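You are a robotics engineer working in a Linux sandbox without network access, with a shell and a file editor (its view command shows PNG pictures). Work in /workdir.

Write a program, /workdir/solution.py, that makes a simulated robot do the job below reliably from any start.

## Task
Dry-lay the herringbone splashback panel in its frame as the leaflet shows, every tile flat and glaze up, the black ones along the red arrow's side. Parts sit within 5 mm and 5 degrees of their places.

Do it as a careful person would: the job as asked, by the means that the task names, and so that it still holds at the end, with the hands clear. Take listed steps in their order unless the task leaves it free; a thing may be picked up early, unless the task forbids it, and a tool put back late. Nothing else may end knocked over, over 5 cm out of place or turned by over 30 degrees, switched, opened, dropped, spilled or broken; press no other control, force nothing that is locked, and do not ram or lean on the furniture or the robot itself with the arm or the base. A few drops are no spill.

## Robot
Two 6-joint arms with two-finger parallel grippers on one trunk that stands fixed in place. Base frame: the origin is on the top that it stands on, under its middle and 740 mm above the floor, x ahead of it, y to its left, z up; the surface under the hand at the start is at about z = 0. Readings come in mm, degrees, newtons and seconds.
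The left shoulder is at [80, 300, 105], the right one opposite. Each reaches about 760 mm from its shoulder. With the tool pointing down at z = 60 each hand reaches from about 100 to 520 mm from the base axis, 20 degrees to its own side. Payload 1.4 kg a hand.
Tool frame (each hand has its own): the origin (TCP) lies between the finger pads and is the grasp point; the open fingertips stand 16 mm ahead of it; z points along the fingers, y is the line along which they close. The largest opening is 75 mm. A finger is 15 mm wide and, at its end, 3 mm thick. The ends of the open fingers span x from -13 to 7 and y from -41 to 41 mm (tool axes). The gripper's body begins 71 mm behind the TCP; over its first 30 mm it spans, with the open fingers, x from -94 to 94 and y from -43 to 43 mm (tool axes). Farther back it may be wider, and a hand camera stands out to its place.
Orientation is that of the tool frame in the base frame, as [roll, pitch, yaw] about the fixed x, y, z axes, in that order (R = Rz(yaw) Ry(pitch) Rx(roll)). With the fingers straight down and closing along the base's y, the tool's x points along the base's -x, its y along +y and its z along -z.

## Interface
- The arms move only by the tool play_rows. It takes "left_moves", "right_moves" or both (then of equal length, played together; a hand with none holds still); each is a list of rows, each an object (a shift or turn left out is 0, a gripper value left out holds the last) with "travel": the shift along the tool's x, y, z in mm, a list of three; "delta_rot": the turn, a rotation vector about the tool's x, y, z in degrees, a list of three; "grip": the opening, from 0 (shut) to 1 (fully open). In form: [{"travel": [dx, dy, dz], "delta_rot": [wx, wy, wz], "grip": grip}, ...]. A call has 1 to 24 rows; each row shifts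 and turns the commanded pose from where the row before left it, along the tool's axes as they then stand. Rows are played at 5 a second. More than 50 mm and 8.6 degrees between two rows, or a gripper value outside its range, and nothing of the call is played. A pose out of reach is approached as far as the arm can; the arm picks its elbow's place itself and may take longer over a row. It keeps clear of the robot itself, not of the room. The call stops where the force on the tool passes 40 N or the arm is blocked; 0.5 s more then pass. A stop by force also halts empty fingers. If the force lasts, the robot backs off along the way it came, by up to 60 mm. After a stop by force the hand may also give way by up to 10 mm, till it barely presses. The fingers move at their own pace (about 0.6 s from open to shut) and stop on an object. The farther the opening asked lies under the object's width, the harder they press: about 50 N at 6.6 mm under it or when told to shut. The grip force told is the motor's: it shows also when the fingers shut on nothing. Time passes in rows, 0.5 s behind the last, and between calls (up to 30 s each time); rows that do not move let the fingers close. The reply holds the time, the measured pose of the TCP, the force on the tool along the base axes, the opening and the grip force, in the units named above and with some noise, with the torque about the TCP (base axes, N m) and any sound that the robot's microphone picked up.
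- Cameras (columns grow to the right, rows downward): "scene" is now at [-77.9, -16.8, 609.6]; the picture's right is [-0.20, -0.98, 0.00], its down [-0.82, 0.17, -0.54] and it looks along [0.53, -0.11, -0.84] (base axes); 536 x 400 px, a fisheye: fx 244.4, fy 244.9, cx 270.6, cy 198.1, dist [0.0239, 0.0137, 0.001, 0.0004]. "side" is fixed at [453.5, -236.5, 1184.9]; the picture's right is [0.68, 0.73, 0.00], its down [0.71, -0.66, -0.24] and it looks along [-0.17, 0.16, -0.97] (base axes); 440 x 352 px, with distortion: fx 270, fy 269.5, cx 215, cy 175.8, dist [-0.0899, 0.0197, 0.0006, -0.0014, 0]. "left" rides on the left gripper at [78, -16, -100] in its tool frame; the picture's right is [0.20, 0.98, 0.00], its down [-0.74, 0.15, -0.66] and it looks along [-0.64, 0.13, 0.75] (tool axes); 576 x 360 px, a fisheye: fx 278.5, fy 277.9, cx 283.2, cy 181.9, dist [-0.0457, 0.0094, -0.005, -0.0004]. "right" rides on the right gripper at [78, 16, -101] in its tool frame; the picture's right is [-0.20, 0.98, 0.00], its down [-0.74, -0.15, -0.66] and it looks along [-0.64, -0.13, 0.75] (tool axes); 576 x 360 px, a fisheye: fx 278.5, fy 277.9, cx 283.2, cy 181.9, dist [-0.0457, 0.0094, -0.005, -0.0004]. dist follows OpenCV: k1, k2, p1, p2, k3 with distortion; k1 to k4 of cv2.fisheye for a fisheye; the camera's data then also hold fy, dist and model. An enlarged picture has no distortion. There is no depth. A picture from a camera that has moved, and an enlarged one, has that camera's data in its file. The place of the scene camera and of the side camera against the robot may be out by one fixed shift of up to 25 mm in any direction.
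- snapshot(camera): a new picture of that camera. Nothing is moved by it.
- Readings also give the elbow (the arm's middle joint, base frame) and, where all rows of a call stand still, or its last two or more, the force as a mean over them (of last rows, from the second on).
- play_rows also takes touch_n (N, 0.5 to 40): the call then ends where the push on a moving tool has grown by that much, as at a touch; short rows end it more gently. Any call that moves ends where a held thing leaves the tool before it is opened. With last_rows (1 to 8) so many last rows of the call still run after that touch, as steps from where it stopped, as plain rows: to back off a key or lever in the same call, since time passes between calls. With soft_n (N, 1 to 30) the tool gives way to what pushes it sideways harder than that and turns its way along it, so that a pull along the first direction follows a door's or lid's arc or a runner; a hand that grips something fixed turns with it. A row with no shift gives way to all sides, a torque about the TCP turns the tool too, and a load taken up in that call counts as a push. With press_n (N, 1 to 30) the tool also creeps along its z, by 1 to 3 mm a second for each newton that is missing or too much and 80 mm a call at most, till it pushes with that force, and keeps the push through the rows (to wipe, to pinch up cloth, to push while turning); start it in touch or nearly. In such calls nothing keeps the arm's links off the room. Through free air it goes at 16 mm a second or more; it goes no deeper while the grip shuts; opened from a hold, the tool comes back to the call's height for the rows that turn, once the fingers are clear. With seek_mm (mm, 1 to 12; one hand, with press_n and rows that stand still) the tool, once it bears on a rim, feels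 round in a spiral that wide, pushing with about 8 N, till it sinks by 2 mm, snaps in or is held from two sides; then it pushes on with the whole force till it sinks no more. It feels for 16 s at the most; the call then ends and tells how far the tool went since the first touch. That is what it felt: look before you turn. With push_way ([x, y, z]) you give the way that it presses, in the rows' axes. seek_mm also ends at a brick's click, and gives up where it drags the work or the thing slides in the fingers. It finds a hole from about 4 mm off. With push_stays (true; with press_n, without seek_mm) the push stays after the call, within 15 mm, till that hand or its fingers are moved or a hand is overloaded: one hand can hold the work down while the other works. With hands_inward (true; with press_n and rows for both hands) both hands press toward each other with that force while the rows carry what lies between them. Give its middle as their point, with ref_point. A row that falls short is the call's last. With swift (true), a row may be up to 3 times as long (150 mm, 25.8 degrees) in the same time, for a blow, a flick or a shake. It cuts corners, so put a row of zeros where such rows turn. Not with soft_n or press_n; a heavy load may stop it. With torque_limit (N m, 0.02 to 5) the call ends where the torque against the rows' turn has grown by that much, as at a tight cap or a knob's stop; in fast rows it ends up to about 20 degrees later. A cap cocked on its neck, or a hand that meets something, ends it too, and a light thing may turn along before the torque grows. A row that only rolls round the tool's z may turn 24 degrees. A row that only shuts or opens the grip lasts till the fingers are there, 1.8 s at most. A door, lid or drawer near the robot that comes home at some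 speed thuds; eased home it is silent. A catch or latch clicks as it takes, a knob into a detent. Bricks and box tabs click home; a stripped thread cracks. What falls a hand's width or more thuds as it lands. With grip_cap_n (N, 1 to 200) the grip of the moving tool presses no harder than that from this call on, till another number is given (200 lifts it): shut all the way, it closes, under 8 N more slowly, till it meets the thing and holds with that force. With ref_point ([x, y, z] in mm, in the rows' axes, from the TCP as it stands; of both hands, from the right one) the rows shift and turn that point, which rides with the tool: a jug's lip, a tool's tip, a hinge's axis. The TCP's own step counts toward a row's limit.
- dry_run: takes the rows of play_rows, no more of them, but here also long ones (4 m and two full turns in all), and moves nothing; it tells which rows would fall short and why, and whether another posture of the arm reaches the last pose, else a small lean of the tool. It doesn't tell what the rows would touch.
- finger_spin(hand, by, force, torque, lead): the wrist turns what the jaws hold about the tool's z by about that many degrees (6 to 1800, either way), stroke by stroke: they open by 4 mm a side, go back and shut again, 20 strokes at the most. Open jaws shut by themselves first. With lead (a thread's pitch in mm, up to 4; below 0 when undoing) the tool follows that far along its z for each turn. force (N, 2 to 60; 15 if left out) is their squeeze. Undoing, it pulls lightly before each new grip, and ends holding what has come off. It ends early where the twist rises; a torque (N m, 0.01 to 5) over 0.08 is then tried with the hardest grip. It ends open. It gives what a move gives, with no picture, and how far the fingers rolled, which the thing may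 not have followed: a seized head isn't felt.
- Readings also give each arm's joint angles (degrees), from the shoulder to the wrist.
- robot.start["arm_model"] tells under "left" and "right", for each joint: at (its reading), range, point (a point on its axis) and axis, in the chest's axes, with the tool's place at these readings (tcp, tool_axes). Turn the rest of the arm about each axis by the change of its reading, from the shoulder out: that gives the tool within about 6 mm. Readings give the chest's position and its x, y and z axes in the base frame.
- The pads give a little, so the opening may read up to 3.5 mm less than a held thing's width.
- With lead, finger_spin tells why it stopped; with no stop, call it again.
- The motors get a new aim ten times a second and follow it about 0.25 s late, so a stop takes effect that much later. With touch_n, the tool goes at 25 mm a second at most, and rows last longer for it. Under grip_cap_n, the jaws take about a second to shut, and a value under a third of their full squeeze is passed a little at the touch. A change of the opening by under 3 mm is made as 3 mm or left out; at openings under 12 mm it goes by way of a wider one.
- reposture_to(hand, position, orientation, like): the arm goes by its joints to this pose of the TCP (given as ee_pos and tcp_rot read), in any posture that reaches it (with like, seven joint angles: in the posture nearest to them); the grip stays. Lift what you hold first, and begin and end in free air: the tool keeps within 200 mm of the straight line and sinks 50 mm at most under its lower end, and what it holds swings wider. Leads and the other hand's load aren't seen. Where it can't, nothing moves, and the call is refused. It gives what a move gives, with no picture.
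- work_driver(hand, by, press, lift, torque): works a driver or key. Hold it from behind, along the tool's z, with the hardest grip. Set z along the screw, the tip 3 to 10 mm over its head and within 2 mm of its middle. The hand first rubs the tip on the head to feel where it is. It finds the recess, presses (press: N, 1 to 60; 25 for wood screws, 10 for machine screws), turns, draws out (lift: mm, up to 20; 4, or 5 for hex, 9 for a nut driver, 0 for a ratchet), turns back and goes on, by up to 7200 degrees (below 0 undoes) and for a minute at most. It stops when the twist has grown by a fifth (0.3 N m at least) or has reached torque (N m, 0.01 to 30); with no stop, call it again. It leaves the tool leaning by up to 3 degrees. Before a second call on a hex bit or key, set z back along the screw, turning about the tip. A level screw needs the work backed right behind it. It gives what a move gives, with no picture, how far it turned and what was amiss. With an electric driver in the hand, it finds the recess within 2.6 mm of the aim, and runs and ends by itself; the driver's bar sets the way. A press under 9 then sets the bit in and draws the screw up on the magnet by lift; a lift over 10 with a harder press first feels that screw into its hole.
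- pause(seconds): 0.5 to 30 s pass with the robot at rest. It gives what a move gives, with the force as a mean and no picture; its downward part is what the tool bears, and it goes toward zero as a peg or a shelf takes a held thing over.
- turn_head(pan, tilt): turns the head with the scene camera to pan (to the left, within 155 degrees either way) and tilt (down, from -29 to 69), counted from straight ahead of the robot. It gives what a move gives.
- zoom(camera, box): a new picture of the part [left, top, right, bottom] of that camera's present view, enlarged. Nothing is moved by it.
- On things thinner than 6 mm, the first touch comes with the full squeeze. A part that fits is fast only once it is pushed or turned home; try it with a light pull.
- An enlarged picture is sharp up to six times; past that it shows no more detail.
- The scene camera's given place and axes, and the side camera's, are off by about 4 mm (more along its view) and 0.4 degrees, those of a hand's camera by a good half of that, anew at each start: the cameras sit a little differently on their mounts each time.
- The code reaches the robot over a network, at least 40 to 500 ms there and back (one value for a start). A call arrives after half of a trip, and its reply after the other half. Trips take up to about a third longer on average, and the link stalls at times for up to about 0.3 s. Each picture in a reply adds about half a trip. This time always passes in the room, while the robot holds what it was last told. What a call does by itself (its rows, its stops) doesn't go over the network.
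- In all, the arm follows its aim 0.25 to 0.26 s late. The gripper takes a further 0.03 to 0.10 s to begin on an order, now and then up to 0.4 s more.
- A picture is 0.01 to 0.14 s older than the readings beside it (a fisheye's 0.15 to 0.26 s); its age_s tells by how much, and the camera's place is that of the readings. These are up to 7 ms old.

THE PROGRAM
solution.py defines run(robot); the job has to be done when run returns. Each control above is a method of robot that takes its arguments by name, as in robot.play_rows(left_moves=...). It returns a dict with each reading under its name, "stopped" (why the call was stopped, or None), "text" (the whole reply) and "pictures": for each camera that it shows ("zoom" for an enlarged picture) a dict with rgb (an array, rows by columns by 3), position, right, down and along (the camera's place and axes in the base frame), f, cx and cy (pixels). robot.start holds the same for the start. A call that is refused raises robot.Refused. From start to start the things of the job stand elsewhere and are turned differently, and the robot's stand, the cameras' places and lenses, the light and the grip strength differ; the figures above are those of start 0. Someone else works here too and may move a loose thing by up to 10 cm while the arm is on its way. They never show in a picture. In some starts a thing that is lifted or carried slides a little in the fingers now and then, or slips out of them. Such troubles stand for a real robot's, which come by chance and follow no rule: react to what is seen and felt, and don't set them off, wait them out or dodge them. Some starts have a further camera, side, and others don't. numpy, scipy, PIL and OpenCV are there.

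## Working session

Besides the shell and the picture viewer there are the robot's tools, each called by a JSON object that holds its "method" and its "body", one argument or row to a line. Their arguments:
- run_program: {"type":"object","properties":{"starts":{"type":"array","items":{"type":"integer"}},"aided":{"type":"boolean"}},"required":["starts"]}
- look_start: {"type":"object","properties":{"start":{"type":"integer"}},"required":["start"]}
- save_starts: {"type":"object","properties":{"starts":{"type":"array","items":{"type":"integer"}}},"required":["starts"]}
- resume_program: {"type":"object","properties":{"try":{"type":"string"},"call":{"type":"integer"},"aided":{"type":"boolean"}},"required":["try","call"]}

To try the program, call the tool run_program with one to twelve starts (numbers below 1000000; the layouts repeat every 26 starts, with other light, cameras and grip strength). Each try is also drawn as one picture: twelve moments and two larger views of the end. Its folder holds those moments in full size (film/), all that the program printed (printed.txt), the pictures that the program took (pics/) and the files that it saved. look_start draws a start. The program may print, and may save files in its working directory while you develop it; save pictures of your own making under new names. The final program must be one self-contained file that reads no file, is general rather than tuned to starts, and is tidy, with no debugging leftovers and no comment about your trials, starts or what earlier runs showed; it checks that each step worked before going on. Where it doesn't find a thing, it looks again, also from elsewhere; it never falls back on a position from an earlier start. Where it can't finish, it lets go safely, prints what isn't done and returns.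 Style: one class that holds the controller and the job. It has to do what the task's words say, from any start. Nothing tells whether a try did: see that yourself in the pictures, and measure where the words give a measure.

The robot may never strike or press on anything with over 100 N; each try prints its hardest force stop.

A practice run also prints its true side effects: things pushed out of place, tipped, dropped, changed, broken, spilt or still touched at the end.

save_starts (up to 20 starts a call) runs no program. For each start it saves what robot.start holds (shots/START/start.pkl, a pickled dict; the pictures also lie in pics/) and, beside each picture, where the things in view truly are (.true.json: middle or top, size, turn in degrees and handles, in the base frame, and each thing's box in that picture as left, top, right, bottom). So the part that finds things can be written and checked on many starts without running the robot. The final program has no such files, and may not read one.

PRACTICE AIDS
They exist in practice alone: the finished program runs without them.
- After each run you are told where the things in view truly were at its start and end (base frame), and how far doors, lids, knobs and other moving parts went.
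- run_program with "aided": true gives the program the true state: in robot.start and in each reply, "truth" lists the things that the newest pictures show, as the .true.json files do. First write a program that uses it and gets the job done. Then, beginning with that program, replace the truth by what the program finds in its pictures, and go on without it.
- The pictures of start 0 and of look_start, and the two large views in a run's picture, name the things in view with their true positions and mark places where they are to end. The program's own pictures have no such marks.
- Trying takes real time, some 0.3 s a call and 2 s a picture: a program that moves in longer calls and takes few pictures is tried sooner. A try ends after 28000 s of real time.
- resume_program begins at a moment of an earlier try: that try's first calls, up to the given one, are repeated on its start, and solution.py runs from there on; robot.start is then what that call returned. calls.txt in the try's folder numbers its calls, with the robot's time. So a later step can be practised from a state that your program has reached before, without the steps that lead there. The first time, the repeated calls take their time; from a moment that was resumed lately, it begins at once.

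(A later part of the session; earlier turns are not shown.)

{"method": "run_program", "body": {
  "starts": [52,53,54,56,57,59,61,63,64,65,66,69],
  "aided": true
}}

```text
start 52: the program ran to its end; ended at 1104 s after 864 calls; force stops 0; side effects: none; picture: runs/035_start52/film.png
truly, at the start (base frame, mm): black pencil tile middle [501.0, -72.0, 8.0], turned -129.0 degrees; black pencil tile middle [336.0, -447.0, 8.0], turned -16.0 degrees; black pencil tile middle [333.0, 250.0, 8.0], turned 175.0 degrees; square blue tile middle [437.0, -340.0, 6.0], turned 77.0 degrees; white tile middle [566.0, -290.0, 6.0], turned 85.0 degrees; white tile middle [599.0, -468.0, 6.0], turned -79.0 degrees; square blue tile middle [357.0, -258.0, 6.0], turned -6.0 degrees; green tile middle [396.0, 478.0, 6.0], turned -153.0 degrees; green tile middle [367.0, 175.0, 6.0], turned 7.0 degrees; green tile middle [200.0, 398.0, 6.0], turned -66.0 degrees; green tile middle [207.0, 283.0, 6.0], turned 12.0 degrees; white tile middle [409.0, -578.0, 6.0], turned -180.0 degrees; white tile middle [243.0, -367.0, 6.0], turned 8.0 degrees; white tile middle [154.0, -495.0, 6.0], turned 88.0 degrees; square blue tile middle [551.0, 311.0, 6.0], turned 142.0 degrees; square blue tile middle [452.0, 345.0, 6.0], turned 168.0 degrees
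truly, at the end (base frame, mm): black pencil tile middle [425.0, -154.0, 17.0], turned -90.0 degrees; black pencil tile middle [425.0, -49.0, 17.0], turned 90.0 degrees; black pencil tile middle [425.0, 55.0, 17.0], turned 90.0 degrees; square blue tile middle [233.0, -23.0, 15.0], turned 90.0 degrees; white tile middle [259.0, -75.0, 15.0], turned 180.0 degrees; white tile middle [311.0, -127.0, 15.0], turned 180.0 degrees; square blue tile middle [388.0, -23.0, 15.0], turned -90.0 degrees; green tile middle [233.0, 55.0, 15.0], turned 90.0 degrees; green tile middle [337.0, -49.0, 15.0], turned -90.0 degrees; green tile middle [233.0, -152.0, 15.0], turned 90.0 degrees; green tile middle [285.0, 3.0, 15.0], turned -90.0 degrees; white tile middle [362.0, 29.0, 15.0], turned -180.0 degrees; white tile middle [311.0, 80.0, 15.0], turned 0.0 degrees; white tile middle [362.0, -180.0, 15.0], turned 180.0 degrees; square blue tile middle [285.0, -179.0, 15.0], turned 90.0 degrees; square blue tile middle [388.0, 80.0, 15.0], turned -180.0 degrees
The panel is laid.
calls 864 time 1104.0 real 1035 done 17 {'min() iterable argument is empty': 2, 'the white tile is not where it was': 1}

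start 53: the program ran to its end; ended at 405 s after 262 calls; force stops 0; side effects: none; picture: runs/035_start53/film.png
truly, at the start (base frame, mm): black pencil tile middle [453.0, 307.0, 8.0], turned -89.0 degrees; black pencil tile middle [75.0, -143.0, 8.0], turned -162.0 degrees; black pencil tile middle [407.0, 651.0, 8.0], turned 20.0 degrees; square blue tile middle [557.0, 21.0, 6.0], turned -106.0 degrees; white tile middle [520.0, -130.0, 6.0], turned -39.0 degrees; white tile middle [338.0, 83.0, 6.0], turned -6.0 degrees; square blue tile middle [73.0, 124.0, 6.0], turned -165.0 degrees; green tile middle [351.0, 798.0, 6.0], turned 143.0 degrees; green tile middle [344.0, 532.0, 6.0], turned -99.0 degrees; green tile middle [34.0, 668.0, 6.0], turned -39.0 degrees; green tile middle [222.0, 622.0, 6.0], turned 16.0 degrees; white tile middle [373.0, -201.0, 6.0], turned 94.0 degrees; white tile middle [301.0, -57.0, 6.0], turned 160.0 degrees; white tile middle [156.0, -20.0, 6.0], turned -125.0 degrees; square blue tile middle [521.0, 595.0, 6.0], turned -25.0 degrees; square blue tile middle [447.0, 426.0, 6.0], turned -174.0 degrees
truly, at the end (base frame, mm): black pencil tile middle [374.0, 404.0, 17.0], turned 90.0 degrees; black pencil tile middle [374.0, 301.0, 17.0], turned 90.0 degrees; black pencil tile middle [407.0, 651.0, 8.0], turned 20.0 degrees; square blue tile middle [557.0, 21.0, 6.0], turned -106.0 degrees; white tile middle [520.0, -130.0, 6.0], turned -39.0 degrees; white tile middle [338.0, 83.0, 6.0], turned -6.0 degrees; square blue tile middle [73.0, 124.0, 6.0], turned -165.0 degrees; green tile middle [351.0, 798.0, 6.0], turned 143.0 degrees; green tile middle [344.0, 532.0, 6.0], turned -99.0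 degrees; green tile middle [34.0, 668.0, 6.0], turned -39.0 degrees; green tile middle [222.0, 622.0, 6.0], turned 16.0 degrees; white tile middle [373.0, -201.0, 6.0], turned 94.0 degrees; white tile middle [301.0, -57.0, 6.0], turned 160.0 degrees; white tile middle [156.0, -20.0, 6.0], turned -125.0 degrees; square blue tile middle [521.0, 595.0, 6.0], turned -25.0 degrees; square blue tile middle [447.0, 426.0, 6.0], turned -174.0 degrees
Not done: black tile (column 5, row 1), blue tile (column 1, row 2), white tile (column 1, row 3), white tile (column 2, row 2), blue tile (column 3, row 2), green tile (column 4, row 2), green tile (column 3, row 3), green tile (column 2, row 4), green tile (column 1, row 5), white tile (column 4, row 4), white tile (column 5, row 3), white tile (column 6, row 2), blue tile (column 3, row 5), blue tile (column 6, row 4), green tile (column 5, row 5)
calls 262 time 404.9 real 335 done 2 {'the right arm did not get where it was sent': 31, 'no free way for the right arm': 5, 'the left arm did not get where it was sent': 2}

start 54: the program ran to its end; ended at 1008 s after 864 calls; force stops 0; side effects: none; picture: runs/035_start54/film.png
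truly, at the start (base frame, mm): black pencil tile middle [482.0, 137.0, 8.0], turned -106.0 degrees; black pencil tile middle [391.0, -354.0, 8.0], turned -168.0 degrees; black pencil tile middle [370.0, 360.0, 8.0], turned -27.0 degrees; square blue tile middle [543.0, -297.0, 6.0], turned -97.0 degrees; white tile middle [333.0, -187.0, 6.0], turned 91.0 degrees; white tile middle [377.0, -73.0, 6.0], turned -2.0 degrees; square blue tile middle [515.0, -63.0, 6.0], turned -167.0 degrees; green tile middle [348.0, 649.0, 6.0], turned -152.0 degrees; green tile middle [597.0, 454.0, 6.0], turned -159.0 degrees; green tile middle [155.0, 592.0, 6.0], turned -29.0 degrees; green tile middle [140.0, 453.0, 6.0], turned 24.0 degrees; white tile middle [223.0, -362.0, 6.0], turned -60.0 degrees; white tile middle [131.0, -186.0, 6.0], turned -55.0 degrees; white tile middle [235.0, -80.0, 6.0], turned -8.0 degrees; square blue tile middle [381.0, 460.0, 6.0], turned -126.0 degrees; square blue tile middle [506.0, 267.0, 6.0], turned -98.0 degrees
truly, at the end (base frame, mm): black pencil tile middle [425.0, 151.0, 17.0], turned 90.0 degrees; black pencil tile middle [425.0, 48.0, 17.0], turned -90.0 degrees; black pencil tile middle [425.0, 255.0, 17.0], turned -90.0 degrees; square blue tile middle [233.0, 177.0, 15.0], turned -180.0 degrees; white tile middle [258.0, 123.0, 15.0], turned 0.0 degrees; white tile middle [362.0, 229.0, 15.0], turned 0.0 degrees; square blue tile middle [285.0, 21.0, 15.0], turned -90.0 degrees; green tile middle [233.0, 254.0, 15.0], turned 90.0 degrees; green tile middle [337.0, 151.0, 15.0], turned 90.0 degrees; green tile middle [285.0, 203.0, 15.0], turned 90.0 degrees; green tile middle [233.0, 46.0, 15.0], turned -90.0 degrees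; white tile middle [311.0, 72.0, 15.0], turned 0.0 degrees; white tile middle [362.0, 21.0, 15.0], turned 0.0 degrees; white tile middle [311.0, 280.0, 15.0], turned 0.0 degrees; square blue tile middle [388.0, 176.0, 15.0], turned 180.0 degrees; square blue tile middle [388.0, 281.0, 15.0], turned 180.0 degrees
The panel is laid.
calls 864 time 1007.6 real 975 done 17 {'the white tile is not seen between the fingers': 1, 'the white tile is not where it was': 1}

start 56: the program ran to its end; ended at 863 s after 661 calls; force stops 0; side effects: none; picture: runs/035_start56/film.png
truly, at the start (base frame, mm): black pencil tile middle [298.0, 25.0, 8.0], turned -10.0 degrees; black pencil tile middle [353.0, -712.0, 8.0], turned -23.0 degrees; black pencil tile middle [290.0, 108.0, 8.0], turned -16.0 degrees; square blue tile middle [519.0, -452.0, 6.0], turned -23.0 degrees; white tile middle [237.0, -567.0, 6.0], turned 124.0 degrees; white tile middle [417.0, -550.0, 6.0], turned 170.0 degrees; square blue tile middle [446.0, -373.0, 6.0], turned 12.0 degrees; green tile middle [409.0, 35.0, 6.0], turned -98.0 degrees; green tile middle [459.0, 254.0, 6.0], turned 37.0 degrees; green tile middle [260.0, 319.0, 6.0], turned 79.0 degrees; green tile middle [153.0, 93.0, 6.0], turned -12.0 degrees; white tile middle [1.0, -527.0, 6.0], turned 7.0 degrees; white tile middle [504.0, -657.0, 6.0], turned 169.0 degrees; white tile middle [191.0, -458.0, 6.0], turned 8.0 degrees; square blue tile middle [305.0, 211.0, 6.0], turned 102.0 degrees; square blue tile middle [536.0, 106.0, 6.0], turned 174.0 degrees
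truly, at the end (base frame, mm): black pencil tile middle [375.0, -96.0, 17.0], turned 90.0 degrees; black pencil tile middle [375.0, -304.0, 17.0], turned 90.0 degrees; black pencil tile middle [375.0, -200.0, 17.0], turned -90.0 degrees; square blue tile middle [234.0, -329.0, 15.0], turned 90.0 degrees; white tile middle [261.0, -277.0, 15.0], turned -180.0 degrees; white tile middle [261.0, -70.0, 15.0], turned 180.0 degrees; square blue tile middle [338.0, -70.0, 15.0], turned 90.0 degrees; green tile middle [235.0, -147.0, 15.0], turned -90.0 degrees; green tile middle [183.0, -302.0, 15.0], turned 90.0 degrees; green tile middle [183.0, -95.0, 15.0], turned -90.0 degrees; green tile middle [286.0, -199.0, 15.0], turned -90.0 degrees; white tile middle [312.0, -121.0, 15.0], turned -180.0 degrees; white tile middle [208.0, -225.0, 15.0], turned 180.0 degrees; white tile middle [312.0, -328.0, 15.0], turned 0.0 degrees; square blue tile middle [338.0, -173.0, 15.0], turned 180.0 degrees; square blue tile middle [182.0, -173.0, 15.0], turned 90.0 degrees
The panel is laid.
calls 661 time 863.4 real 771 done 17 {'the blue tile is not seen between the fingers': 1, 'the blue tile is not where it was': 1}

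start 57: the program ran to its end; ended at 718 s after 658 calls; force stops 0; side effects: none; picture: runs/035_start57/film.png
truly, at the start (base frame, mm): black pencil tile middle [485.0, 284.0, 8.0], turned -75.0 degrees; black pencil tile middle [498.0, -107.0, 8.0], turned -47.0 degrees; black pencil tile middle [161.0, 423.0, 8.0], turned 98.0 degrees; square blue tile middle [484.0, -5.0, 6.0], turned 66.0 degrees; white tile middle [372.0, -76.0, 6.0], turned -8.0 degrees; white tile middle [380.0, 38.0, 6.0], turned -6.0 degrees; square blue tile middle [499.0, 87.0, 6.0], turned 172.0 degrees; green tile middle [396.0, 613.0, 6.0], turned -11.0 degrees; green tile middle [536.0, 668.0, 6.0], turned 27.0 degrees; green tile middle [119.0, 544.0, 6.0], turned -1.0 degrees; green tile middle [276.0, 497.0, 6.0], turned -89.0 degrees; white tile middle [363.0, -291.0, 6.0], turned 149.0 degrees; white tile middle [217.0, -85.0, 6.0], turned 25.0 degrees; white tile middle [119.0, 64.0, 6.0], turned 13.0 degrees; square blue tile middle [135.0, 634.0, 6.0], turned 5.0 degrees; square blue tile middle [256.0, 725.0, 6.0], turned -34.0 degrees
truly, at the end (base frame, mm): black pencil tile middle [425.0, 355.0, 17.0], turned 90.0 degrees; black pencil tile middle [425.0, 251.0, 17.0], turned -90.0 degrees; black pencil tile middle [425.0, 148.0, 17.0], turned -90.0 degrees; square blue tile middle [285.0, 120.0, 15.0], turned 90.0 degrees; white tile middle [311.0, 172.0, 15.0], turned 0.0 degrees; white tile middle [259.0, 224.0, 15.0], turned 0.0 degrees; square blue tile middle [232.0, 277.0, 15.0], turned 179.0 degrees; green tile middle [285.0, 303.0, 15.0], turned 91.0 degrees; green tile middle [233.0, 355.0, 15.0], turned 90.0 degrees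; green tile middle [337.0, 250.0, 15.0], turned 90.0 degrees; green tile middle [233.0, 147.0, 15.0], turned 90.0 degrees; white tile middle [362.0, 121.0, 15.0], turned 180.0 degrees; white tile middle [362.0, 328.0, 15.0], turned -180.0 degrees; white tile middle [311.0, 381.0, 15.0], turned 0.0 degrees; square blue tile middle [388.0, 380.0, 15.0], turned 0.0 degrees; square blue tile middle [388.0, 276.0, 15.0], turned 0.0 degrees
The panel is laid.
calls 658 time 717.6 real 667 done 17 {}

start 59: the program ran to its end; ended at 895 s after 796 calls; force stops 0; side effects: none; picture: runs/035_start59/film.png
truly, at the start (base frame, mm): black pencil tile middle [235.0, 66.0, 8.0], turned -128.0 degrees; black pencil tile middle [259.0, -234.0, 8.0], turned -159.0 degrees; black pencil tile middle [386.0, 718.0, 8.0], turned 50.0 degrees; square blue tile middle [264.0, -143.0, 6.0], turned 95.0 degrees; white tile middle [361.0, 27.0, 6.0], turned -178.0 degrees; white tile middle [503.0, -25.0, 6.0], turned -25.0 degrees; square blue tile middle [394.0, -128.0, 6.0], turned 51.0 degrees; green tile middle [310.0, 544.0, 6.0], turned -118.0 degrees; green tile middle [578.0, 576.0, 6.0], turned -140.0 degrees; green tile middle [246.0, 758.0, 6.0], turned 89.0 degrees; green tile middle [62.0, 679.0, 6.0], turned 58.0 degrees; white tile middle [133.0, -90.0, 6.0], turned 90.0 degrees; white tile middle [285.0, -54.0, 6.0], turned 10.0 degrees; white tile middle [124.0, 46.0, 6.0], turned 180.0 degrees; square blue tile middle [442.0, 414.0, 6.0], turned 95.0 degrees; square blue tile middle [162.0, 581.0, 6.0], turned 82.0 degrees
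truly, at the end (base frame, mm): black pencil tile middle [375.0, 405.0, 17.0], turned -90.0 degrees; black pencil tile middle [375.0, 301.0, 17.0], turned 90.0 degrees; black pencil tile middle [375.0, 197.0, 17.0], turned -90.0 degrees; square blue tile middle [183.0, 326.0, 15.0], turned 1.0 degrees; white tile middle [312.0, 379.0, 15.0], turned -180.0 degrees; white tile middle [312.0, 172.0, 15.0], turned 1.0 degrees; square blue tile middle [235.0, 172.0, 15.0], turned -89.0 degrees; green tile middle [338.0, 250.0, 15.0], turned 90.0 degrees; green tile middle [183.0, 404.0, 15.0], turned -90.0 degrees; green tile middle [235.0, 353.0, 15.0], turned 91.0 degrees; green tile middle [287.0, 302.0, 15.0], turned -90.0 degrees; white tile middle [260.0, 224.0, 15.0], turned -180.0 degrees; white tile middle [208.0, 275.0, 15.0], turned 1.0 degrees; white tile middle [261.0, 431.0, 15.0], turned 180.0 degrees; square blue tile middle [338.0, 431.0, 15.0], turned 90.0 degrees; square blue tile middle [338.0, 327.0, 15.0], turned -90.0 degrees
The panel is laid.
calls 796 time 894.8 real 859 done 17 {'the tile slipped out of the fingers': 3, 'the fingers did not get down beside the black ': 1}

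start 61: the program ran to its end; ended at 1078 s after 769 calls; force stops 0; side effects: none; picture: runs/035_start61/film.png
truly, at the start (base frame, mm): black pencil tile middle [161.0, 194.0, 8.0], turned -88.0 degrees; black pencil tile middle [394.0, -240.0, 8.0], turned -178.0 degrees; black pencil tile middle [94.0, 664.0, 8.0], turned -133.0 degrees; square blue tile middle [521.0, -187.0, 6.0], turned 148.0 degrees; white tile middle [384.0, -68.0, 6.0], turned -15.0 degrees; white tile middle [351.0, 31.0, 6.0], turned 10.0 degrees; square blue tile middle [582.0, -105.0, 6.0], turned 77.0 degrees; green tile middle [408.0, 703.0, 6.0], turned -22.0 degrees; green tile middle [365.0, 482.0, 6.0], turned -136.0 degrees; green tile middle [241.0, 645.0, 6.0], turned 2.0 degrees; green tile middle [213.0, 569.0, 6.0], turned 1.0 degrees; white tile middle [190.0, -225.0, 6.0], turned -91.0 degrees; white tile middle [223.0, -65.0, 6.0], turned 19.0 degrees; white tile middle [181.0, 35.0, 6.0], turned 179.0 degrees; square blue tile middle [535.0, 576.0, 6.0], turned -54.0 degrees; square blue tile middle [496.0, 454.0, 6.0], turned 125.0 degrees
truly, at the end (base frame, mm): black pencil tile middle [425.0, 251.0, 17.0], turned -90.0 degrees; black pencil tile middle [425.0, 148.0, 17.0], turned 90.0 degrees; black pencil tile middle [425.0, 355.0, 17.0], turned 90.0 degrees; square blue tile middle [388.0, 277.0, 15.0], turned -90.0 degrees; white tile middle [311.0, 172.0, 15.0], turned 0.0 degrees; white tile middle [311.0, 380.0, 15.0], turned 0.0 degrees; square blue tile middle [285.0, 120.0, 15.0], turned -180.0 degrees; green tile middle [233.0, 353.0, 15.0], turned -90.0 degrees; green tile middle [388.0, 199.0, 15.0], turned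 90.0 degrees; green tile middle [337.0, 250.0, 15.0], turned -90.0 degrees; green tile middle [285.0, 301.0, 15.0], turned -90.0 degrees; white tile middle [362.0, 121.0, 15.0], turned -180.0 degrees; white tile middle [362.0, 329.0, 15.0], turned 0.0 degrees; white tile middle [259.0, 223.0, 15.0], turned -180.0 degrees; square blue tile middle [233.0, 275.0, 15.0], turned -90.0 degrees; square blue tile middle [388.0, 381.0, 15.0], turned -180.0 degrees
The panel is laid.
calls 769 time 1077.6 real 935 done 17 {'the tile slipped out of the fingers': 4}

start 63: the program ran to its end; ended at 1010 s after 850 calls; force stops 0; side effects: none; picture: runs/035_start63/film.png
truly, at the start (base frame, mm): black pencil tile middle [503.0, 270.0, 8.0], turned 130.0 degrees; black pencil tile middle [493.0, -181.0, 8.0], turned 120.0 degrees; black pencil tile middle [228.0, 711.0, 8.0], turned -86.0 degrees; square blue tile middle [323.0, -248.0, 6.0], turned 119.0 degrees; white tile middle [488.0, -37.0, 6.0], turned 1.0 degrees; white tile middle [303.0, -109.0, 6.0], turned 106.0 degrees; square blue tile middle [515.0, 159.0, 6.0], turned 55.0 degrees; green tile middle [355.0, 558.0, 6.0], turned 1.0 degrees; green tile middle [448.0, 488.0, 6.0], turned 0.0 degrees; green tile middle [360.0, 655.0, 6.0], turned 93.0 degrees; green tile middle [237.0, 534.0, 6.0], turned -104.0 degrees; white tile middle [85.0, -136.0, 6.0], turned -132.0 degrees; white tile middle [244.0, 20.0, 6.0], turned 87.0 degrees; white tile middle [118.0, 129.0, 6.0], turned -101.0 degrees; square blue tile middle [501.0, 680.0, 6.0], turned 179.0 degrees; square blue tile middle [472.0, 582.0, 6.0], turned 103.0 degrees
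truly, at the end (base frame, mm): black pencil tile middle [425.0, 355.0, 17.0], turned 90.0 degrees; black pencil tile middle [425.0, 251.0, 17.0], turned -90.0 degrees; black pencil tile middle [425.0, 148.0, 17.0], turned 90.0 degrees; square blue tile middle [233.0, 276.0, 15.0], turned -90.0 degrees; white tile middle [362.0, 121.0, 15.0], turned 0.0 degrees; white tile middle [259.0, 225.0, 15.0], turned -180.0 degrees; square blue tile middle [388.0, 380.0, 15.0], turned -180.0 degrees; green tile middle [232.0, 354.0, 15.0], turned 90.0 degrees; green tile middle [388.0, 198.0, 15.0], turned -90.0 degrees; green tile middle [285.0, 302.0, 15.0], turned 90.0 degrees; green tile middle [337.0, 251.0, 15.0], turned 90.0 degrees; white tile middle [311.0, 173.0, 15.0], turned 0.0 degrees; white tile middle [362.0, 328.0, 15.0], turned -180.0 degrees; white tile middle [310.0, 380.0, 15.0], turned 0.0 degrees; square blue tile middle [285.0, 122.0, 15.0], turned -180.0 degrees; square blue tile middle [388.0, 276.0, 15.0], turned -180.0 degrees
The panel is laid.
calls 850 time 1010.2 real 937 done 17 {'the tile slipped out of the fingers': 3}

start 64: the program ran to its end; ended at 1094 s after 926 calls; force stops 0; side effects: none; picture: runs/035_start64/film.png
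truly, at the start (base frame, mm): black pencil tile middle [526.0, -263.0, 8.0], turned -106.0 degrees; black pencil tile middle [504.0, -486.0, 8.0], turned -149.0 degrees; black pencil tile middle [233.0, 210.0, 8.0], turned -100.0 degrees; square blue tile middle [504.0, -680.0, 6.0], turned 155.0 degrees; white tile middle [410.0, -774.0, 6.0], turned -159.0 degrees; white tile middle [369.0, -623.0, 6.0], turned -87.0 degrees; square blue tile middle [351.0, -486.0, 6.0], turned 130.0 degrees; green tile middle [594.0, 11.0, 6.0], turned -172.0 degrees; green tile middle [331.0, 12.0, 6.0], turned 53.0 degrees; green tile middle [53.0, 129.0, 6.0], turned 78.0 degrees; green tile middle [475.0, 214.0, 6.0], turned 47.0 degrees; white tile middle [109.0, -702.0, 6.0], turned -145.0 degrees; white tile middle [227.0, -579.0, 6.0], turned 0.0 degrees; white tile middle [222.0, -494.0, 6.0], turned 16.0 degrees; square blue tile middle [433.0, -19.0, 6.0], turned -118.0 degrees; square blue tile middle [368.0, 127.0, 6.0], turned -160.0 degrees
truly, at the end (base frame, mm): black pencil tile middle [425.0, -145.0, 17.0], turned 90.0 degrees; black pencil tile middle [425.0, -249.0, 17.0], turned -90.0 degrees; black pencil tile middle [425.0, -353.0, 17.0], turned -90.0 degrees; square blue tile middle [284.0, -379.0, 15.0], turned 179.0 degrees; white tile middle [362.0, -379.0, 15.0], turned 0.0 degrees; white tile middle [311.0, -327.0, 15.0], turned 0.0 degrees; square blue tile middle [388.0, -224.0, 15.0], turned 90.0 degrees; green tile middle [232.0, -354.0, 15.0], turned 89.0 degrees; green tile middle [388.0, -301.0, 15.0], turned 90.0 degrees; green tile middle [285.0, -197.0, 15.0], turned 90.0 degrees; green tile middle [232.0, -146.0, 15.0], turned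 -90.0 degrees; white tile middle [310.0, -119.0, 15.0], turned 0.0 degrees; white tile middle [259.0, -276.0, 15.0], turned 0.0 degrees; white tile middle [362.0, -172.0, 15.0], turned 0.0 degrees; square blue tile middle [388.0, -121.0, 15.0], turned 90.0 degrees; square blue tile middle [233.0, -224.0, 15.0], turned 180.0 degrees
The panel is laid.
calls 926 time 1094.4 real 1053 done 17 {'the black tile does not go into its place': 1, 'the blue tile is not where it was': 1}

start 65: the program ran to its end; ended at 949 s after 710 calls; force stops 0; side effects: none; picture: runs/035_start65/film.png
truly, at the start (base frame, mm): black pencil tile middle [491.0, -351.0, 8.0], turned -81.0 degrees; black pencil tile middle [447.0, -680.0, 8.0], turned -9.0 degrees; black pencil tile middle [503.0, 47.0, 8.0], turned 162.0 degrees; square blue tile middle [507.0, -470.0, 6.0], turned -15.0 degrees; white tile middle [372.0, -568.0, 6.0], turned -1.0 degrees; white tile middle [404.0, -489.0, 6.0], turned -176.0 degrees; square blue tile middle [486.0, -568.0, 6.0], turned -164.0 degrees; green tile middle [366.0, 49.0, 6.0], turned 0.0 degrees; green tile middle [582.0, 168.0, 6.0], turned -21.0 degrees; green tile middle [190.0, 150.0, 6.0], turned 10.0 degrees; green tile middle [201.0, 72.0, 6.0], turned -1.0 degrees; white tile middle [242.0, -719.0, 6.0], turned -177.0 degrees; white tile middle [245.0, -572.0, 6.0], turned -7.0 degrees; white tile middle [126.0, -424.0, 6.0], turned 45.0 degrees; square blue tile middle [197.0, 272.0, 6.0], turned -138.0 degrees; square blue tile middle [494.0, -206.0, 6.0], turned 67.0 degrees
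truly, at the end (base frame, mm): black pencil tile middle [425.0, -145.0, 17.0], turned 90.0 degrees; black pencil tile middle [425.0, -352.0, 17.0], turned 90.0 degrees; black pencil tile middle [425.0, -249.0, 17.0], turned -90.0 degrees; square blue tile middle [388.0, -224.0, 15.0], turned 90.0 degrees; white tile middle [362.0, -171.0, 15.0], turned 0.0 degrees; white tile middle [310.0, -119.0, 15.0], turned 180.0 degrees; square blue tile middle [233.0, -223.0, 15.0], turned -90.0 degrees; green tile middle [232.0, -146.0, 15.0], turned -90.0 degrees; green tile middle [233.0, -353.0, 15.0], turned -89.0 degrees; green tile middle [285.0, -197.0, 15.0], turned -90.0 degrees; green tile middle [337.0, -249.0, 15.0], turned 90.0 degrees; white tile middle [258.0, -275.0, 15.0], turned 179.0 degrees; white tile middle [311.0, -327.0, 15.0], turned 0.0 degrees; white tile middle [362.0, -379.0, 15.0], turned -180.0 degrees; square blue tile middle [285.0, -380.0, 15.0], turned 90.0 degrees; square blue tile middle [388.0, -120.0, 15.0], turned 0.0 degrees
The panel is laid.
calls 710 time 948.7 real 856 done 17 {}

start 66: the program ran to its end; ended at 1089 s after 830 calls; force stops 0; side effects: none; picture: runs/035_start66/film.png
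truly, at the start (base frame, mm): black pencil tile middle [507.0, -173.0, 8.0], turned -94.0 degrees; black pencil tile middle [542.0, -491.0, 8.0], turned 0.0 degrees; black pencil tile middle [554.0, 381.0, 8.0], turned -112.0 degrees; square blue tile middle [478.0, -280.0, 6.0], turned -82.0 degrees; white tile middle [363.0, -392.0, 6.0], turned -5.0 degrees; white tile middle [323.0, -306.0, 6.0], turned -172.0 degrees; square blue tile middle [521.0, -400.0, 6.0], turned -57.0 degrees; green tile middle [377.0, 289.0, 6.0], turned 31.0 degrees; green tile middle [285.0, 189.0, 6.0], turned 8.0 degrees; green tile middle [272.0, 301.0, 6.0], turned -84.0 degrees; green tile middle [382.0, 435.0, 6.0], turned -137.0 degrees; white tile middle [182.0, -397.0, 6.0], turned -11.0 degrees; white tile middle [145.0, -175.0, 6.0], turned -86.0 degrees; white tile middle [355.0, -539.0, 6.0], turned -60.0 degrees; square blue tile middle [578.0, 235.0, 6.0], turned 179.0 degrees; square blue tile middle [467.0, 163.0, 6.0], turned 156.0 degrees
truly, at the end (base frame, mm): black pencil tile middle [425.0, 54.0, 17.0], turned -90.0 degrees; black pencil tile middle [425.0, -49.0, 17.0], turned 90.0 degrees; black pencil tile middle [425.0, -154.0, 17.0], turned 90.0 degrees; square blue tile middle [388.0, -23.0, 15.0], turned 180.0 degrees; white tile middle [259.0, -76.0, 15.0], turned 0.0 degrees; white tile middle [362.0, 28.0, 15.0], turned -179.0 degrees; square blue tile middle [233.0, -24.0, 15.0], turned 90.0 degrees; green tile middle [337.0, -50.0, 15.0], turned -90.0 degrees; green tile middle [388.0, -101.0, 15.0], turned -90.0 degrees; green tile middle [284.0, 1.0, 15.0], turned -90.0 degrees; green tile middle [232.0, 54.0, 15.0], turned 90.0 degrees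; white tile middle [362.0, -179.0, 15.0], turned 0.0 degrees; white tile middle [310.0, 80.0, 15.0], turned -180.0 degrees; white tile middle [311.0, -128.0, 15.0], turned 0.0 degrees; square blue tile middle [285.0, -180.0, 15.0], turned 90.0 degrees; square blue tile middle [388.0, 81.0, 15.0], turned 90.0 degrees
The panel is laid.
calls 830 time 1088.5 real 984 done 17 {'the fingers did not get down beside the green ': 2, 'the black tile does not go into its place': 1, 'the black tile is not where it was': 1, 'the fingers did not get down beside the white ': 1}

start 69: the program ran to its end; ended at 1254 s after 926 calls; force stops 0; side effects: none; picture: runs/035_start69/film.png
truly, at the start (base frame, mm): black pencil tile middle [485.0, 246.0, 8.0], turned -78.0 degrees; black pencil tile middle [376.0, -163.0, 8.0], turned 93.0 degrees; black pencil tile middle [376.0, 629.0, 8.0], turned 175.0 degrees; square blue tile middle [580.0, -48.0, 6.0], turned 137.0 degrees; white tile middle [386.0, -60.0, 6.0], turned -8.0 degrees; white tile middle [400.0, 22.0, 6.0], turned -5.0 degrees; square blue tile middle [454.0, -194.0, 6.0], turned -53.0 degrees; green tile middle [293.0, 770.0, 6.0], turned 135.0 degrees; green tile middle [371.0, 503.0, 6.0], turned -2.0 degrees; green tile middle [78.0, 641.0, 6.0], turned -51.0 degrees; green tile middle [216.0, 587.0, 6.0], turned -1.0 degrees; white tile middle [190.0, -171.0, 6.0], turned -168.0 degrees; white tile middle [222.0, -65.0, 6.0], turned -9.0 degrees; white tile middle [162.0, 46.0, 6.0], turned -11.0 degrees; square blue tile middle [492.0, 552.0, 6.0], turned -6.0 degrees; square blue tile middle [586.0, 631.0, 6.0], turned 137.0 degrees
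truly, at the end (base frame, mm): black pencil tile middle [425.0, 355.0, 17.0], turned -90.0 degrees; black pencil tile middle [425.0, 251.0, 17.0], turned 90.0 degrees; black pencil tile middle [425.0, 148.0, 17.0], turned 90.0 degrees; square blue tile middle [233.0, 276.0, 15.0], turned 90.0 degrees; white tile middle [362.0, 122.0, 15.0], turned 0.0 degrees; white tile middle [259.0, 224.0, 15.0], turned 0.0 degrees; square blue tile middle [388.0, 277.0, 15.0], turned 90.0 degrees; green tile middle [233.0, 355.0, 15.0], turned -90.0 degrees; green tile middle [388.0, 199.0, 15.0], turned -90.0 degrees; green tile middle [285.0, 302.0, 15.0], turned 90.0 degrees; green tile middle [336.0, 251.0, 15.0], turned -90.0 degrees; white tile middle [311.0, 173.0, 15.0], turned -180.0 degrees; white tile middle [311.0, 380.0, 15.0], turned 0.0 degrees; white tile middle [362.0, 329.0, 15.0], turned 0.0 degrees; square blue tile middle [388.0, 380.0, 15.0], turned 0.0 degrees; square blue tile middle [285.0, 121.0, 15.0], turned 0.0 degrees
The panel is laid.
calls 926 time 1254.3 real 1116 done 17 {'the frame is not where it was': 1, 'the black tile is not where it was': 1, 'the black tile does not go into its place': 1}
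```

```bash
cd /workdir && grep -n -m12 -e TROUBLE -e '!!' runs/035_start53/log.txt | cut -c1-230; echo; grep -A14 -m1 CRASH runs/035_start52/log.txt | cut -c1-200; grep -B6 -m1 'iterable' runs/035_start52/log.txt | cut -c1-200
```

```text
83:   !! 140 None [('left hand out of reach, ', "row 2 (row 2: the arm would meet the robot's body; short by 20.0 mm and 7.0 degrees)")]
84:   !! 141 None [('left hand out of reach, ', "row 1 (row 1: the arm would meet the robot's body; short by 11.0 mm and 4.0 degrees)")]
85:   !! 142 None [('left hand out of reach, ', "row 1 (row 1: the arm would meet the robot's body; short by 13.0 mm and 4.0 degrees)")]
86:TROUBLE 142 search the left arm did not get where it was sent
87:   !! 143 None [('left hand out of reach, ', "row 1 (row 1: the arm would meet the robot's body; short by 20.0 mm and 0.0 degrees)")]
88:   !! 144 None [('left hand out of reach, ', "row 1 (row 1: the arm would meet the robot's body; short by 19.0 mm and 0.0 degrees)")]
89:   !! 145 None [('left hand out of reach, ', "row 1 (row 1: the arm would meet the robot's body; short by 19.0 mm and 0.0 degrees)")]
90:TROUBLE 145 search the left arm did not get where it was sent
93:   !! 151 stopped in row 12 (right hand): the arm was blocked; the commanded pose is now the measured one []
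96:   !! 154 None [('right hand out of reach,', "row 4 (row 4: the arm would meet the robot's body; short by 15.0 mm and 4.0 degrees)")]
97:   !! 155 None [('right hand out of reach,', "row 2 (row 2: the arm would meet the robot's body; short by 24.0 mm and 7.0 degrees)")]
98:   !! 156 None [('right hand out of reach,', "row 2 (row 2: the arm would meet the robot's body; short by 23.0 mm and 7.0 degrees)")]

CRASH Traceback (most recent call last):
  File "solution.py", line 1864, in attempt
    step()
    ~~~~^^
  File "solution.py", line 1752, in <lambda>
    self.attempt(slot.name, lambda: self.work_on(slot))
                                    ~~~~~~~~~~~~^^^^^^
  File "solution.py", line 1932, in work_on
    return super().work_on(slot)
           ~~~~~~~~~~~~~~~^^^^^^
  File "solution.py", line 1713, in work_on
    elif not self.make_room(slot):
             ~~~~~~~~~~~~~~^^^^^^
  File "solution.py", line 1658, in make_room
    tile = min(near, key=lambda tile: gap(self.footprint(tile), self.footprint(wanted)) - (tile.slot.place[1, 3] < slot.place[1, 3]))
  settle 313+1 ok=1 miss[-0.3 -1.1 0.3|0.1 0.2 0.1] lead[0.6 0.3 0.2]
  opening 60.0 -> 60.3 
  inspect 316 right blue(378.4,-7.2,9.4|-0.1)
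    look 317 r tr=1 d[0.0 -0.3 -0.1|-0.1 -0.1 -0.0] sd[0.4 0.4 0.2] n=333/337 foc=1.00 (378.1,-8.1,8.9|-0.1) moved[-0.2 -0.8 -0.5|-0.0 0.1 0.0] est-true [-9.9 15.9 -0.1] -0.1 off[0.9 0.3 -0.5|-0.0 0.1
  -> 6
=== 317 t=380 green tile (column 4, row 2)
TROUBLE 317 green tile (column 4, row 2) min() iterable argument is empty
```

```bash
cd /workdir && for d in runs/035_*; do echo $d $(grep '^offs' $d/log.txt | tail -1) nudges $(grep -c '^ *nudge' $d/log.txt) picks $(grep -c '^ *pick' $d/log.txt) drags $(grep -c '^drag' $d/log.txt); done
```

```text
runs/035_start52 offs 0.5 0.3 1.2 0.9 1.8 1.2 1.2 1.2 1.2 1.8 2.6 2.3 2.2 0.8 1.7 2.0 2.4 nudges 1 picks 20 drags 1
runs/035_start53 nudges 0 picks 2 drags 0
runs/035_start54 offs 1.2 0.7 0.9 0.7 1.3 1.2 1.3 1.1 1.6 2.4 1.7 1.4 1.2 1.2 1.7 1.5 1.7 nudges 1 picks 21 drags 0
runs/035_start56 offs 1.9 0.4 1.5 1.5 2.2 2.1 1.1 1.6 2.5 1.6 1.9 2.0 2.7 2.5 1.9 1.9 3.0 nudges 0 picks 22 drags 0
runs/035_start57 offs 0.4 0.2 1.3 1.0 1.8 1.0 0.9 0.9 1.5 2.1 2.3 2.6 1.7 1.5 1.4 0.7 2.0 nudges 0 picks 19 drags 0
runs/035_start59 offs 0.6 0.9 2.1 1.2 2.0 1.5 2.0 2.6 2.3 2.2 2.3 2.4 2.8 2.5 2.4 1.8 2.3 nudges 2 picks 24 drags 1
runs/035_start61 offs 0.5 0.3 0.4 0.9 1.5 1.2 1.4 1.7 1.2 1.9 2.4 2.2 1.8 1.8 1.9 1.0 1.1 nudges 2 picks 25 drags 0
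runs/035_start63 offs 1.6 1.1 0.7 0.9 0.8 1.1 0.9 1.2 1.4 1.7 1.5 3.0 2.5 1.4 2.7 2.3 2.5 nudges 8 picks 23 drags 0
runs/035_start64 offs 1.3 1.0 3.4 2.5 1.7 2.1 1.2 1.2 1.7 1.9 1.9 2.6 2.0 1.5 2.7 1.5 1.7 nudges 0 picks 21 drags 2
runs/035_start65 offs 0.5 1.0 3.6 0.8 1.4 1.2 0.8 1.2 2.0 2.1 1.5 1.1 1.3 1.4 1.8 1.4 1.9 nudges 0 picks 21 drags 1
runs/035_start66 offs 0.7 0.4 1.8 1.1 2.1 0.7 2.2 1.1 2.4 2.0 1.9 2.8 1.8 2.2 2.8 1.9 2.4 nudges 1 picks 22 drags 0
runs/035_start69 offs 0.4 0.6 2.3 1.0 1.7 1.3 1.3 2.3 1.8 1.6 2.2 2.3 2.4 2.1 2.1 2.1 2.1 nudges 2 picks 25 drags 0
```

```bash
cd /workdir && sed -n '1,8p;68,110p' runs/035_start53/log.txt | cut -c1-330 | sed -e 's/sd\[[^]]*\]//' | cut -c1-260; awk '$1>=136 && $1<=157' runs/035_start53/moves.txt | cut -c1-230
```

```text
=== 2 t=1 black tile (column 1, row 1)
survey 2
-> frame (283.3,291.7,-0.0|0.0) 13 whi(530.0,-138.6,0.0|140.8) whi(312.2,-64.8,0.0|160.4) gre(46.7,658.6,0.0|141.3) blu(571.1,12.1,-0.0|73.2) blu(85.6,116.1,-0.0|15.4) whi(383.7,-208.9,0.0|93.9) blu(459.9,416.8,0.0|6.6) whi(350.6,74.9,0.0|173.9) whi(167.8,-28.
search 11 black
-> frame (283.3,291.7,-0.0|0.0) 13 whi(530.0,-138.6,0.0|140.8) whi(312.2,-64.8,0.0|160.4) gre(46.7,658.6,0.0|141.3) blu(571.1,12.1,-0.0|73.2) blu(85.6,116.1,-0.0|15.4) whi(383.7,-208.9,0.0|93.9) blu(459.9,416.8,0.0|6.6) whi(350.6,74.9,0.0|173.9) whi(167.8,-28.
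pick 11 left black(466.4,297.8,0.0|92.0) (466.4,297.8,0.0|-88.0) 0
  calibrate 11 left
    look 16 l tr=1W d[9.7 -15.8 -1.9|-1.4 -0.6 -0.4]  n=336/349
  sup fra0.87 gre0.25 gre1.00
  look 118 l tr=1 d[-0.1 -0.5 0.4|-0.3 0.0 0.2]  n=217/218
  sup fra0.00 blu0.00 blu1.00 bla0.00 gre1.00 gre1.00 gre0.99
  look 121 r tr=0 d[0.0 0.0 0.0|0.0 0.0 0.0]  n=0/0
  sup fra0.00
  look 124 l tr=1 d[0.0 -0.9 0.7|-0.4 -0.2 -0.1]  n=70/70
  sup fra0.00 gre0.00 gre1.00
  look 126 l tr=1 d[1.1 1.4 0.0|0.1 -0.1 0.0]  n=255/256
  sup fra0.99 bla1.00 bla1.00 gre1.00
  look 128 l tr=1 d[0.6 -0.3 -1.4|-0.6 -0.2 -0.2]  n=180/183
  sup fra0.95 gre1.00 gre1.00
  look 131 l tr=1 d[-0.6 -2.4 -2.4|0.7 -0.9 0.0]  n=225/225
  sup fra1.00 whi1.00 blu1.00 whi1.00 whi1.00
  look 136 r tr=1 d[-1.3 0.8 2.1|-0.2 -0.5 0.1]  n=141/142
  sup fra0.00 blu1.00 whi1.00
   !! 140 None [('left hand out of reach, ', "row 2 (row 2: the arm would meet the robot's body; short by 20.0 mm and 7.0 degrees)")]
   !! 141 None [('left hand out of reach, ', "row 1 (row 1: the arm would meet the robot's body; short by 11.0 mm and 4.0 degrees)")]
   !! 142 None [('left hand out of reach, ', "row 1 (row 1: the arm would meet the robot's body; short by 13.0 mm and 4.0 degrees)")]
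TROUBLE 142 search the left arm did not get where it was sent
   !! 143 None [('left hand out of reach, ', "row 1 (row 1: the arm would meet the robot's body; short by 20.0 mm and 0.0 degrees)")]
   !! 144 None [('left hand out of reach, ', "row 1 (row 1: the arm would meet the robot's body; short by 19.0 mm and 0.0 degrees)")]
   !! 145 None [('left hand out of reach, ', "row 1 (row 1: the arm would meet the robot's body; short by 19.0 mm and 0.0 degrees)")]
TROUBLE 145 search the left arm did not get where it was sent
  look 149 r tr=0 d[0.0 0.0 0.0|0.0 0.0 0.0]  n=0/0
  sup fra0.00
   !! 151 stopped in row 12 (right hand): the arm was blocked; the commanded pose is now the measured one []
  look 153 r tr=0 d[0.0 0.0 0.0|0.0 0.0 0.0]  n=0/0
  sup fra0.00
   !! 154 None [('right hand out of reach,', "row 4 (row 4: the arm would meet the robot's body; short by 15.0 mm and 4.0 degrees)")]
   !! 155 None [('right hand out of reach,', "row 2 (row 2: the arm would meet the robot's body; short by 24.0 mm and 7.0 degrees)")]
   !! 156 None [('right hand out of reach,', "row 2 (row 2: the arm would meet the robot's body; short by 23.0 mm and 7.0 degrees)")]
TROUBLE 156 search the right arm did not get where it was sent
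TROUBLE 156 search no free way for the right arm
   !! 157 None [('right hand out of reach,', "row 1 (row 1: the arm would meet the robot's body; short by 21.0 mm and 7.0 degrees)")]
   !! 158 None [('right hand out of reach,', "row 1 (row 1: the arm would meet the robot's body; short by 22.0 mm and 7.0 degrees)")]
   !! 159 None [('right hand out of reach,', "row 1 (row 1: the arm would meet the robot's body; short by 24.0 mm and 7.0 degrees)")]
TROUBLE 159 search the right arm did not get where it was sent
   !! 160 None [('right hand out of reach,', "row 1 (row 1: the arm would meet the robot's body; short by 22.0 mm and 7.0 degrees)")]
   !! 161 None [('right hand out of reach,', "row 1 (row 1: the arm would meet the robot's body; short by 22.0 mm and 7.0 degrees)")]
   !! 162 None [('right hand out of reach,', "row 1 (row 1: the arm would meet the robot's body; short by 23.0 mm and 7.0 degrees)")]
TROUBLE 162 search the right arm did not get where it was sent
   !! 163 None [('right hand out of reach,', "row 1 (row 1: the arm would meet the robot's body; short by 23.0 mm and 7.0 degrees)")]
   !! 164 None [('right hand out of reach,', "row 1 (row 1: the arm would meet the robot's body; short by 23.0 mm and 7.0 degrees)")]
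137 r 24 [ 121.6 -428.7  -43.2] [ 27.3  14.6 147.2] pos [204.9, -420.6, 111.9] [179.3, 1.9, 142.9] q [-39.9, -10.4, 0.0, 116.7, 71.8, 89.2, -2.8] F [-2.6, 2.6, -2.7] w 75.0
138 r 6 [  8.  -91.5  -2.8] [ 0.3  3.  31.2] pos [129.5, -471.7, 113.9] [179.8, -1.2, 111.9] q [-68.1, -8.2, 0.0, 115.0, 74.5, 89.8, -0.1] F [-0.4, 1.3, -1.0] w 75.0
139 l 24 [  49.  -520.4    0.4] [ -6.5  -5.  161.8] pos [43.4, 131.6, 102.0] [178.7, -2.1, 86.5] q [96.2, -10.7, 0.0, 119.9, 73.0, 91.2, 2.7] F [1.1, -0.7, -0.6] w 75.0
140 l 3 [  3.8 -40.9   0.3] [-0.4 -0.4 13.5] pos [27.7, 133.0, 102.4] [178.7, -1.6, 81.4] q [101.4, -10.9, 0.0, 119.9, 72.7, 91.2, 2.8] F [4.1, -1.0, 0.4] w 75.0
141 l 3 [  3.  -24.3   1.1] [-0.3  0.   8.4] pos [27.6, 133.1, 102.4] [178.7, -1.6, 81.4] q [101.4, -10.9, 0.0, 119.9, 72.7, 91.2, 2.8] F [5.3, -1.4, 1.1] w 75.0
142 l 3 [  2.9 -24.2   1.1] [-0.3  0.   8.4] pos [27.7, 133.0, 102.4] [178.7, -1.6, 81.4] q [101.4, -10.9, 0.0, 119.9, 72.7, 91.2, 2.8] F [4.5, -1.4, 0.3] w 75.0
143 l 7 [ 11.  -99.6  -0.5] [-0.7 -0.5 -0.4] pos [27.7, 133.0, 102.4] [178.7, -1.6, 81.4] q [101.4, -10.9, 0.0, 119.9, 72.7, 91.2, 2.8] F [6.5, -1.7, 0.0] w 75.0
144 l 7 [ 11.  -99.6  -0.5] [-0.7 -0.5 -0.4] pos [27.7, 133.0, 102.4] [178.7, -1.6, 81.4] q [101.4, -10.9, 0.0, 119.9, 72.7, 91.2, 2.8] F [5.5, -1.4, 0.0] w 75.0
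145 l 7 [ 11.  -99.6  -0.5] [-0.7 -0.5 -0.4] pos [27.7, 133.0, 102.4] [178.7, -1.6, 81.4] q [101.4, -10.9, 0.0, 119.9, 72.7, 91.2, 2.8] F [6.5, -0.3, 1.3] w 75.0
146 l 24 [ 16.3 536.3   3.3] [   5.2    3.9 -166.9] pos [132.0, 483.7, 115.2] [178.6, -1.4, -113.1] q [-67.3, -5.4, 0.0, 112.3, 74.5, 91.4, -0.4] F [-0.4, -1.2, -0.3] w 75.0
147 l 1 [0. 0. 0.] [0. 0. 0.] pos [131.5, 483.5, 115.3] [178.6, -1.4, -113.1] q [-67.4, -5.4, 0.0, 112.3, 74.6, 91.4, -0.5] F [0.1, -0.2, -0.6] w 75.0
148 r 11 [ 130.3 -143.7   10.4] [-0.9 -1.4 -0. ] pos [-51.2, -405.3, 105.7] [178.7, 0.1, 111.7] q [-123.8, -20.8, 0.0, 125.8, 76.0, 89.2, -55.5] F [0.0, -3.0, 1.3] w 75.0
150 r 24 [-294.8  326.6    3.6] [   1.2    3.5 -125.8] pos [181.1, -209.2, 107.4] [178.8, -1.1, -121.9] q [40.8, -16.1, 0.0, 122.6, 74.9, 89.1, -17.3] F [1.0, -0.2, 0.8] w 75.0
151 r 18 [-114.8  257.6    1.9] [  1.6   1.5 -73.5] pos [22.7, -153.6, 107.6] [179.2, -2.5, -70.5] q [104.9, -14.5, 0.0, 121.6, 75.5, 89.4, -4.6] F [0.6, 0.7, 0.1] w 75.0
152 r 9 [-83.7  73.3   1.7] [  0.7  -1.  -21.8] pos [-93.6, -123.2, 104.2] [179.4, -0.4, -49.5] q [130.5, 2.0, 0.0, 107.4, 71.1, 89.4, 0.0] F [1.2, -1.6, -0.7] w 75.0
154 r 24 [  60.8 -508.8  -11.8] [ -1.8  -1.9 151.3] pos [-48.5, -129.5, 104.6] [179.4, 0.2, -58.9] q [121.9, -5.7, 0.0, 114.6, 70.8, 89.4, 0.7] F [-0.1, 0.3, 0.3] w 75.0
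155 r 24 [  26.1 -523.3  -14.1] [ -1.1  -0.6 155.4] pos [-47.8, -129.8, 105.1] [179.4, 0.3, -59.0] q [121.7, -5.9, 0.0, 114.6, 71.0, 89.4, 0.7] F [-1.7, 2.1, 1.4] w 75.0
156 r 24 [  25.6 -522.9  -13.7] [ -1.   -0.5 155.3] pos [-46.5, -131.0, 105.2] [179.4, 0.3, -59.1] q [121.6, -6.3, 0.0, 115.0, 71.0, 89.4, 0.7] F [-0.7, 1.1, 0.5] w 75.0
157 r 24 [  25.2 -544.9  -14.2] [ -1.1  -0.6 161.9] pos [-46.5, -131.0, 105.2] [179.4, 0.3, -59.1] q [121.6, -6.3, 0.0, 115.0, 71.0, 89.4, 0.7] F [-0.2, -0.4, 1.1] w 75.0
```

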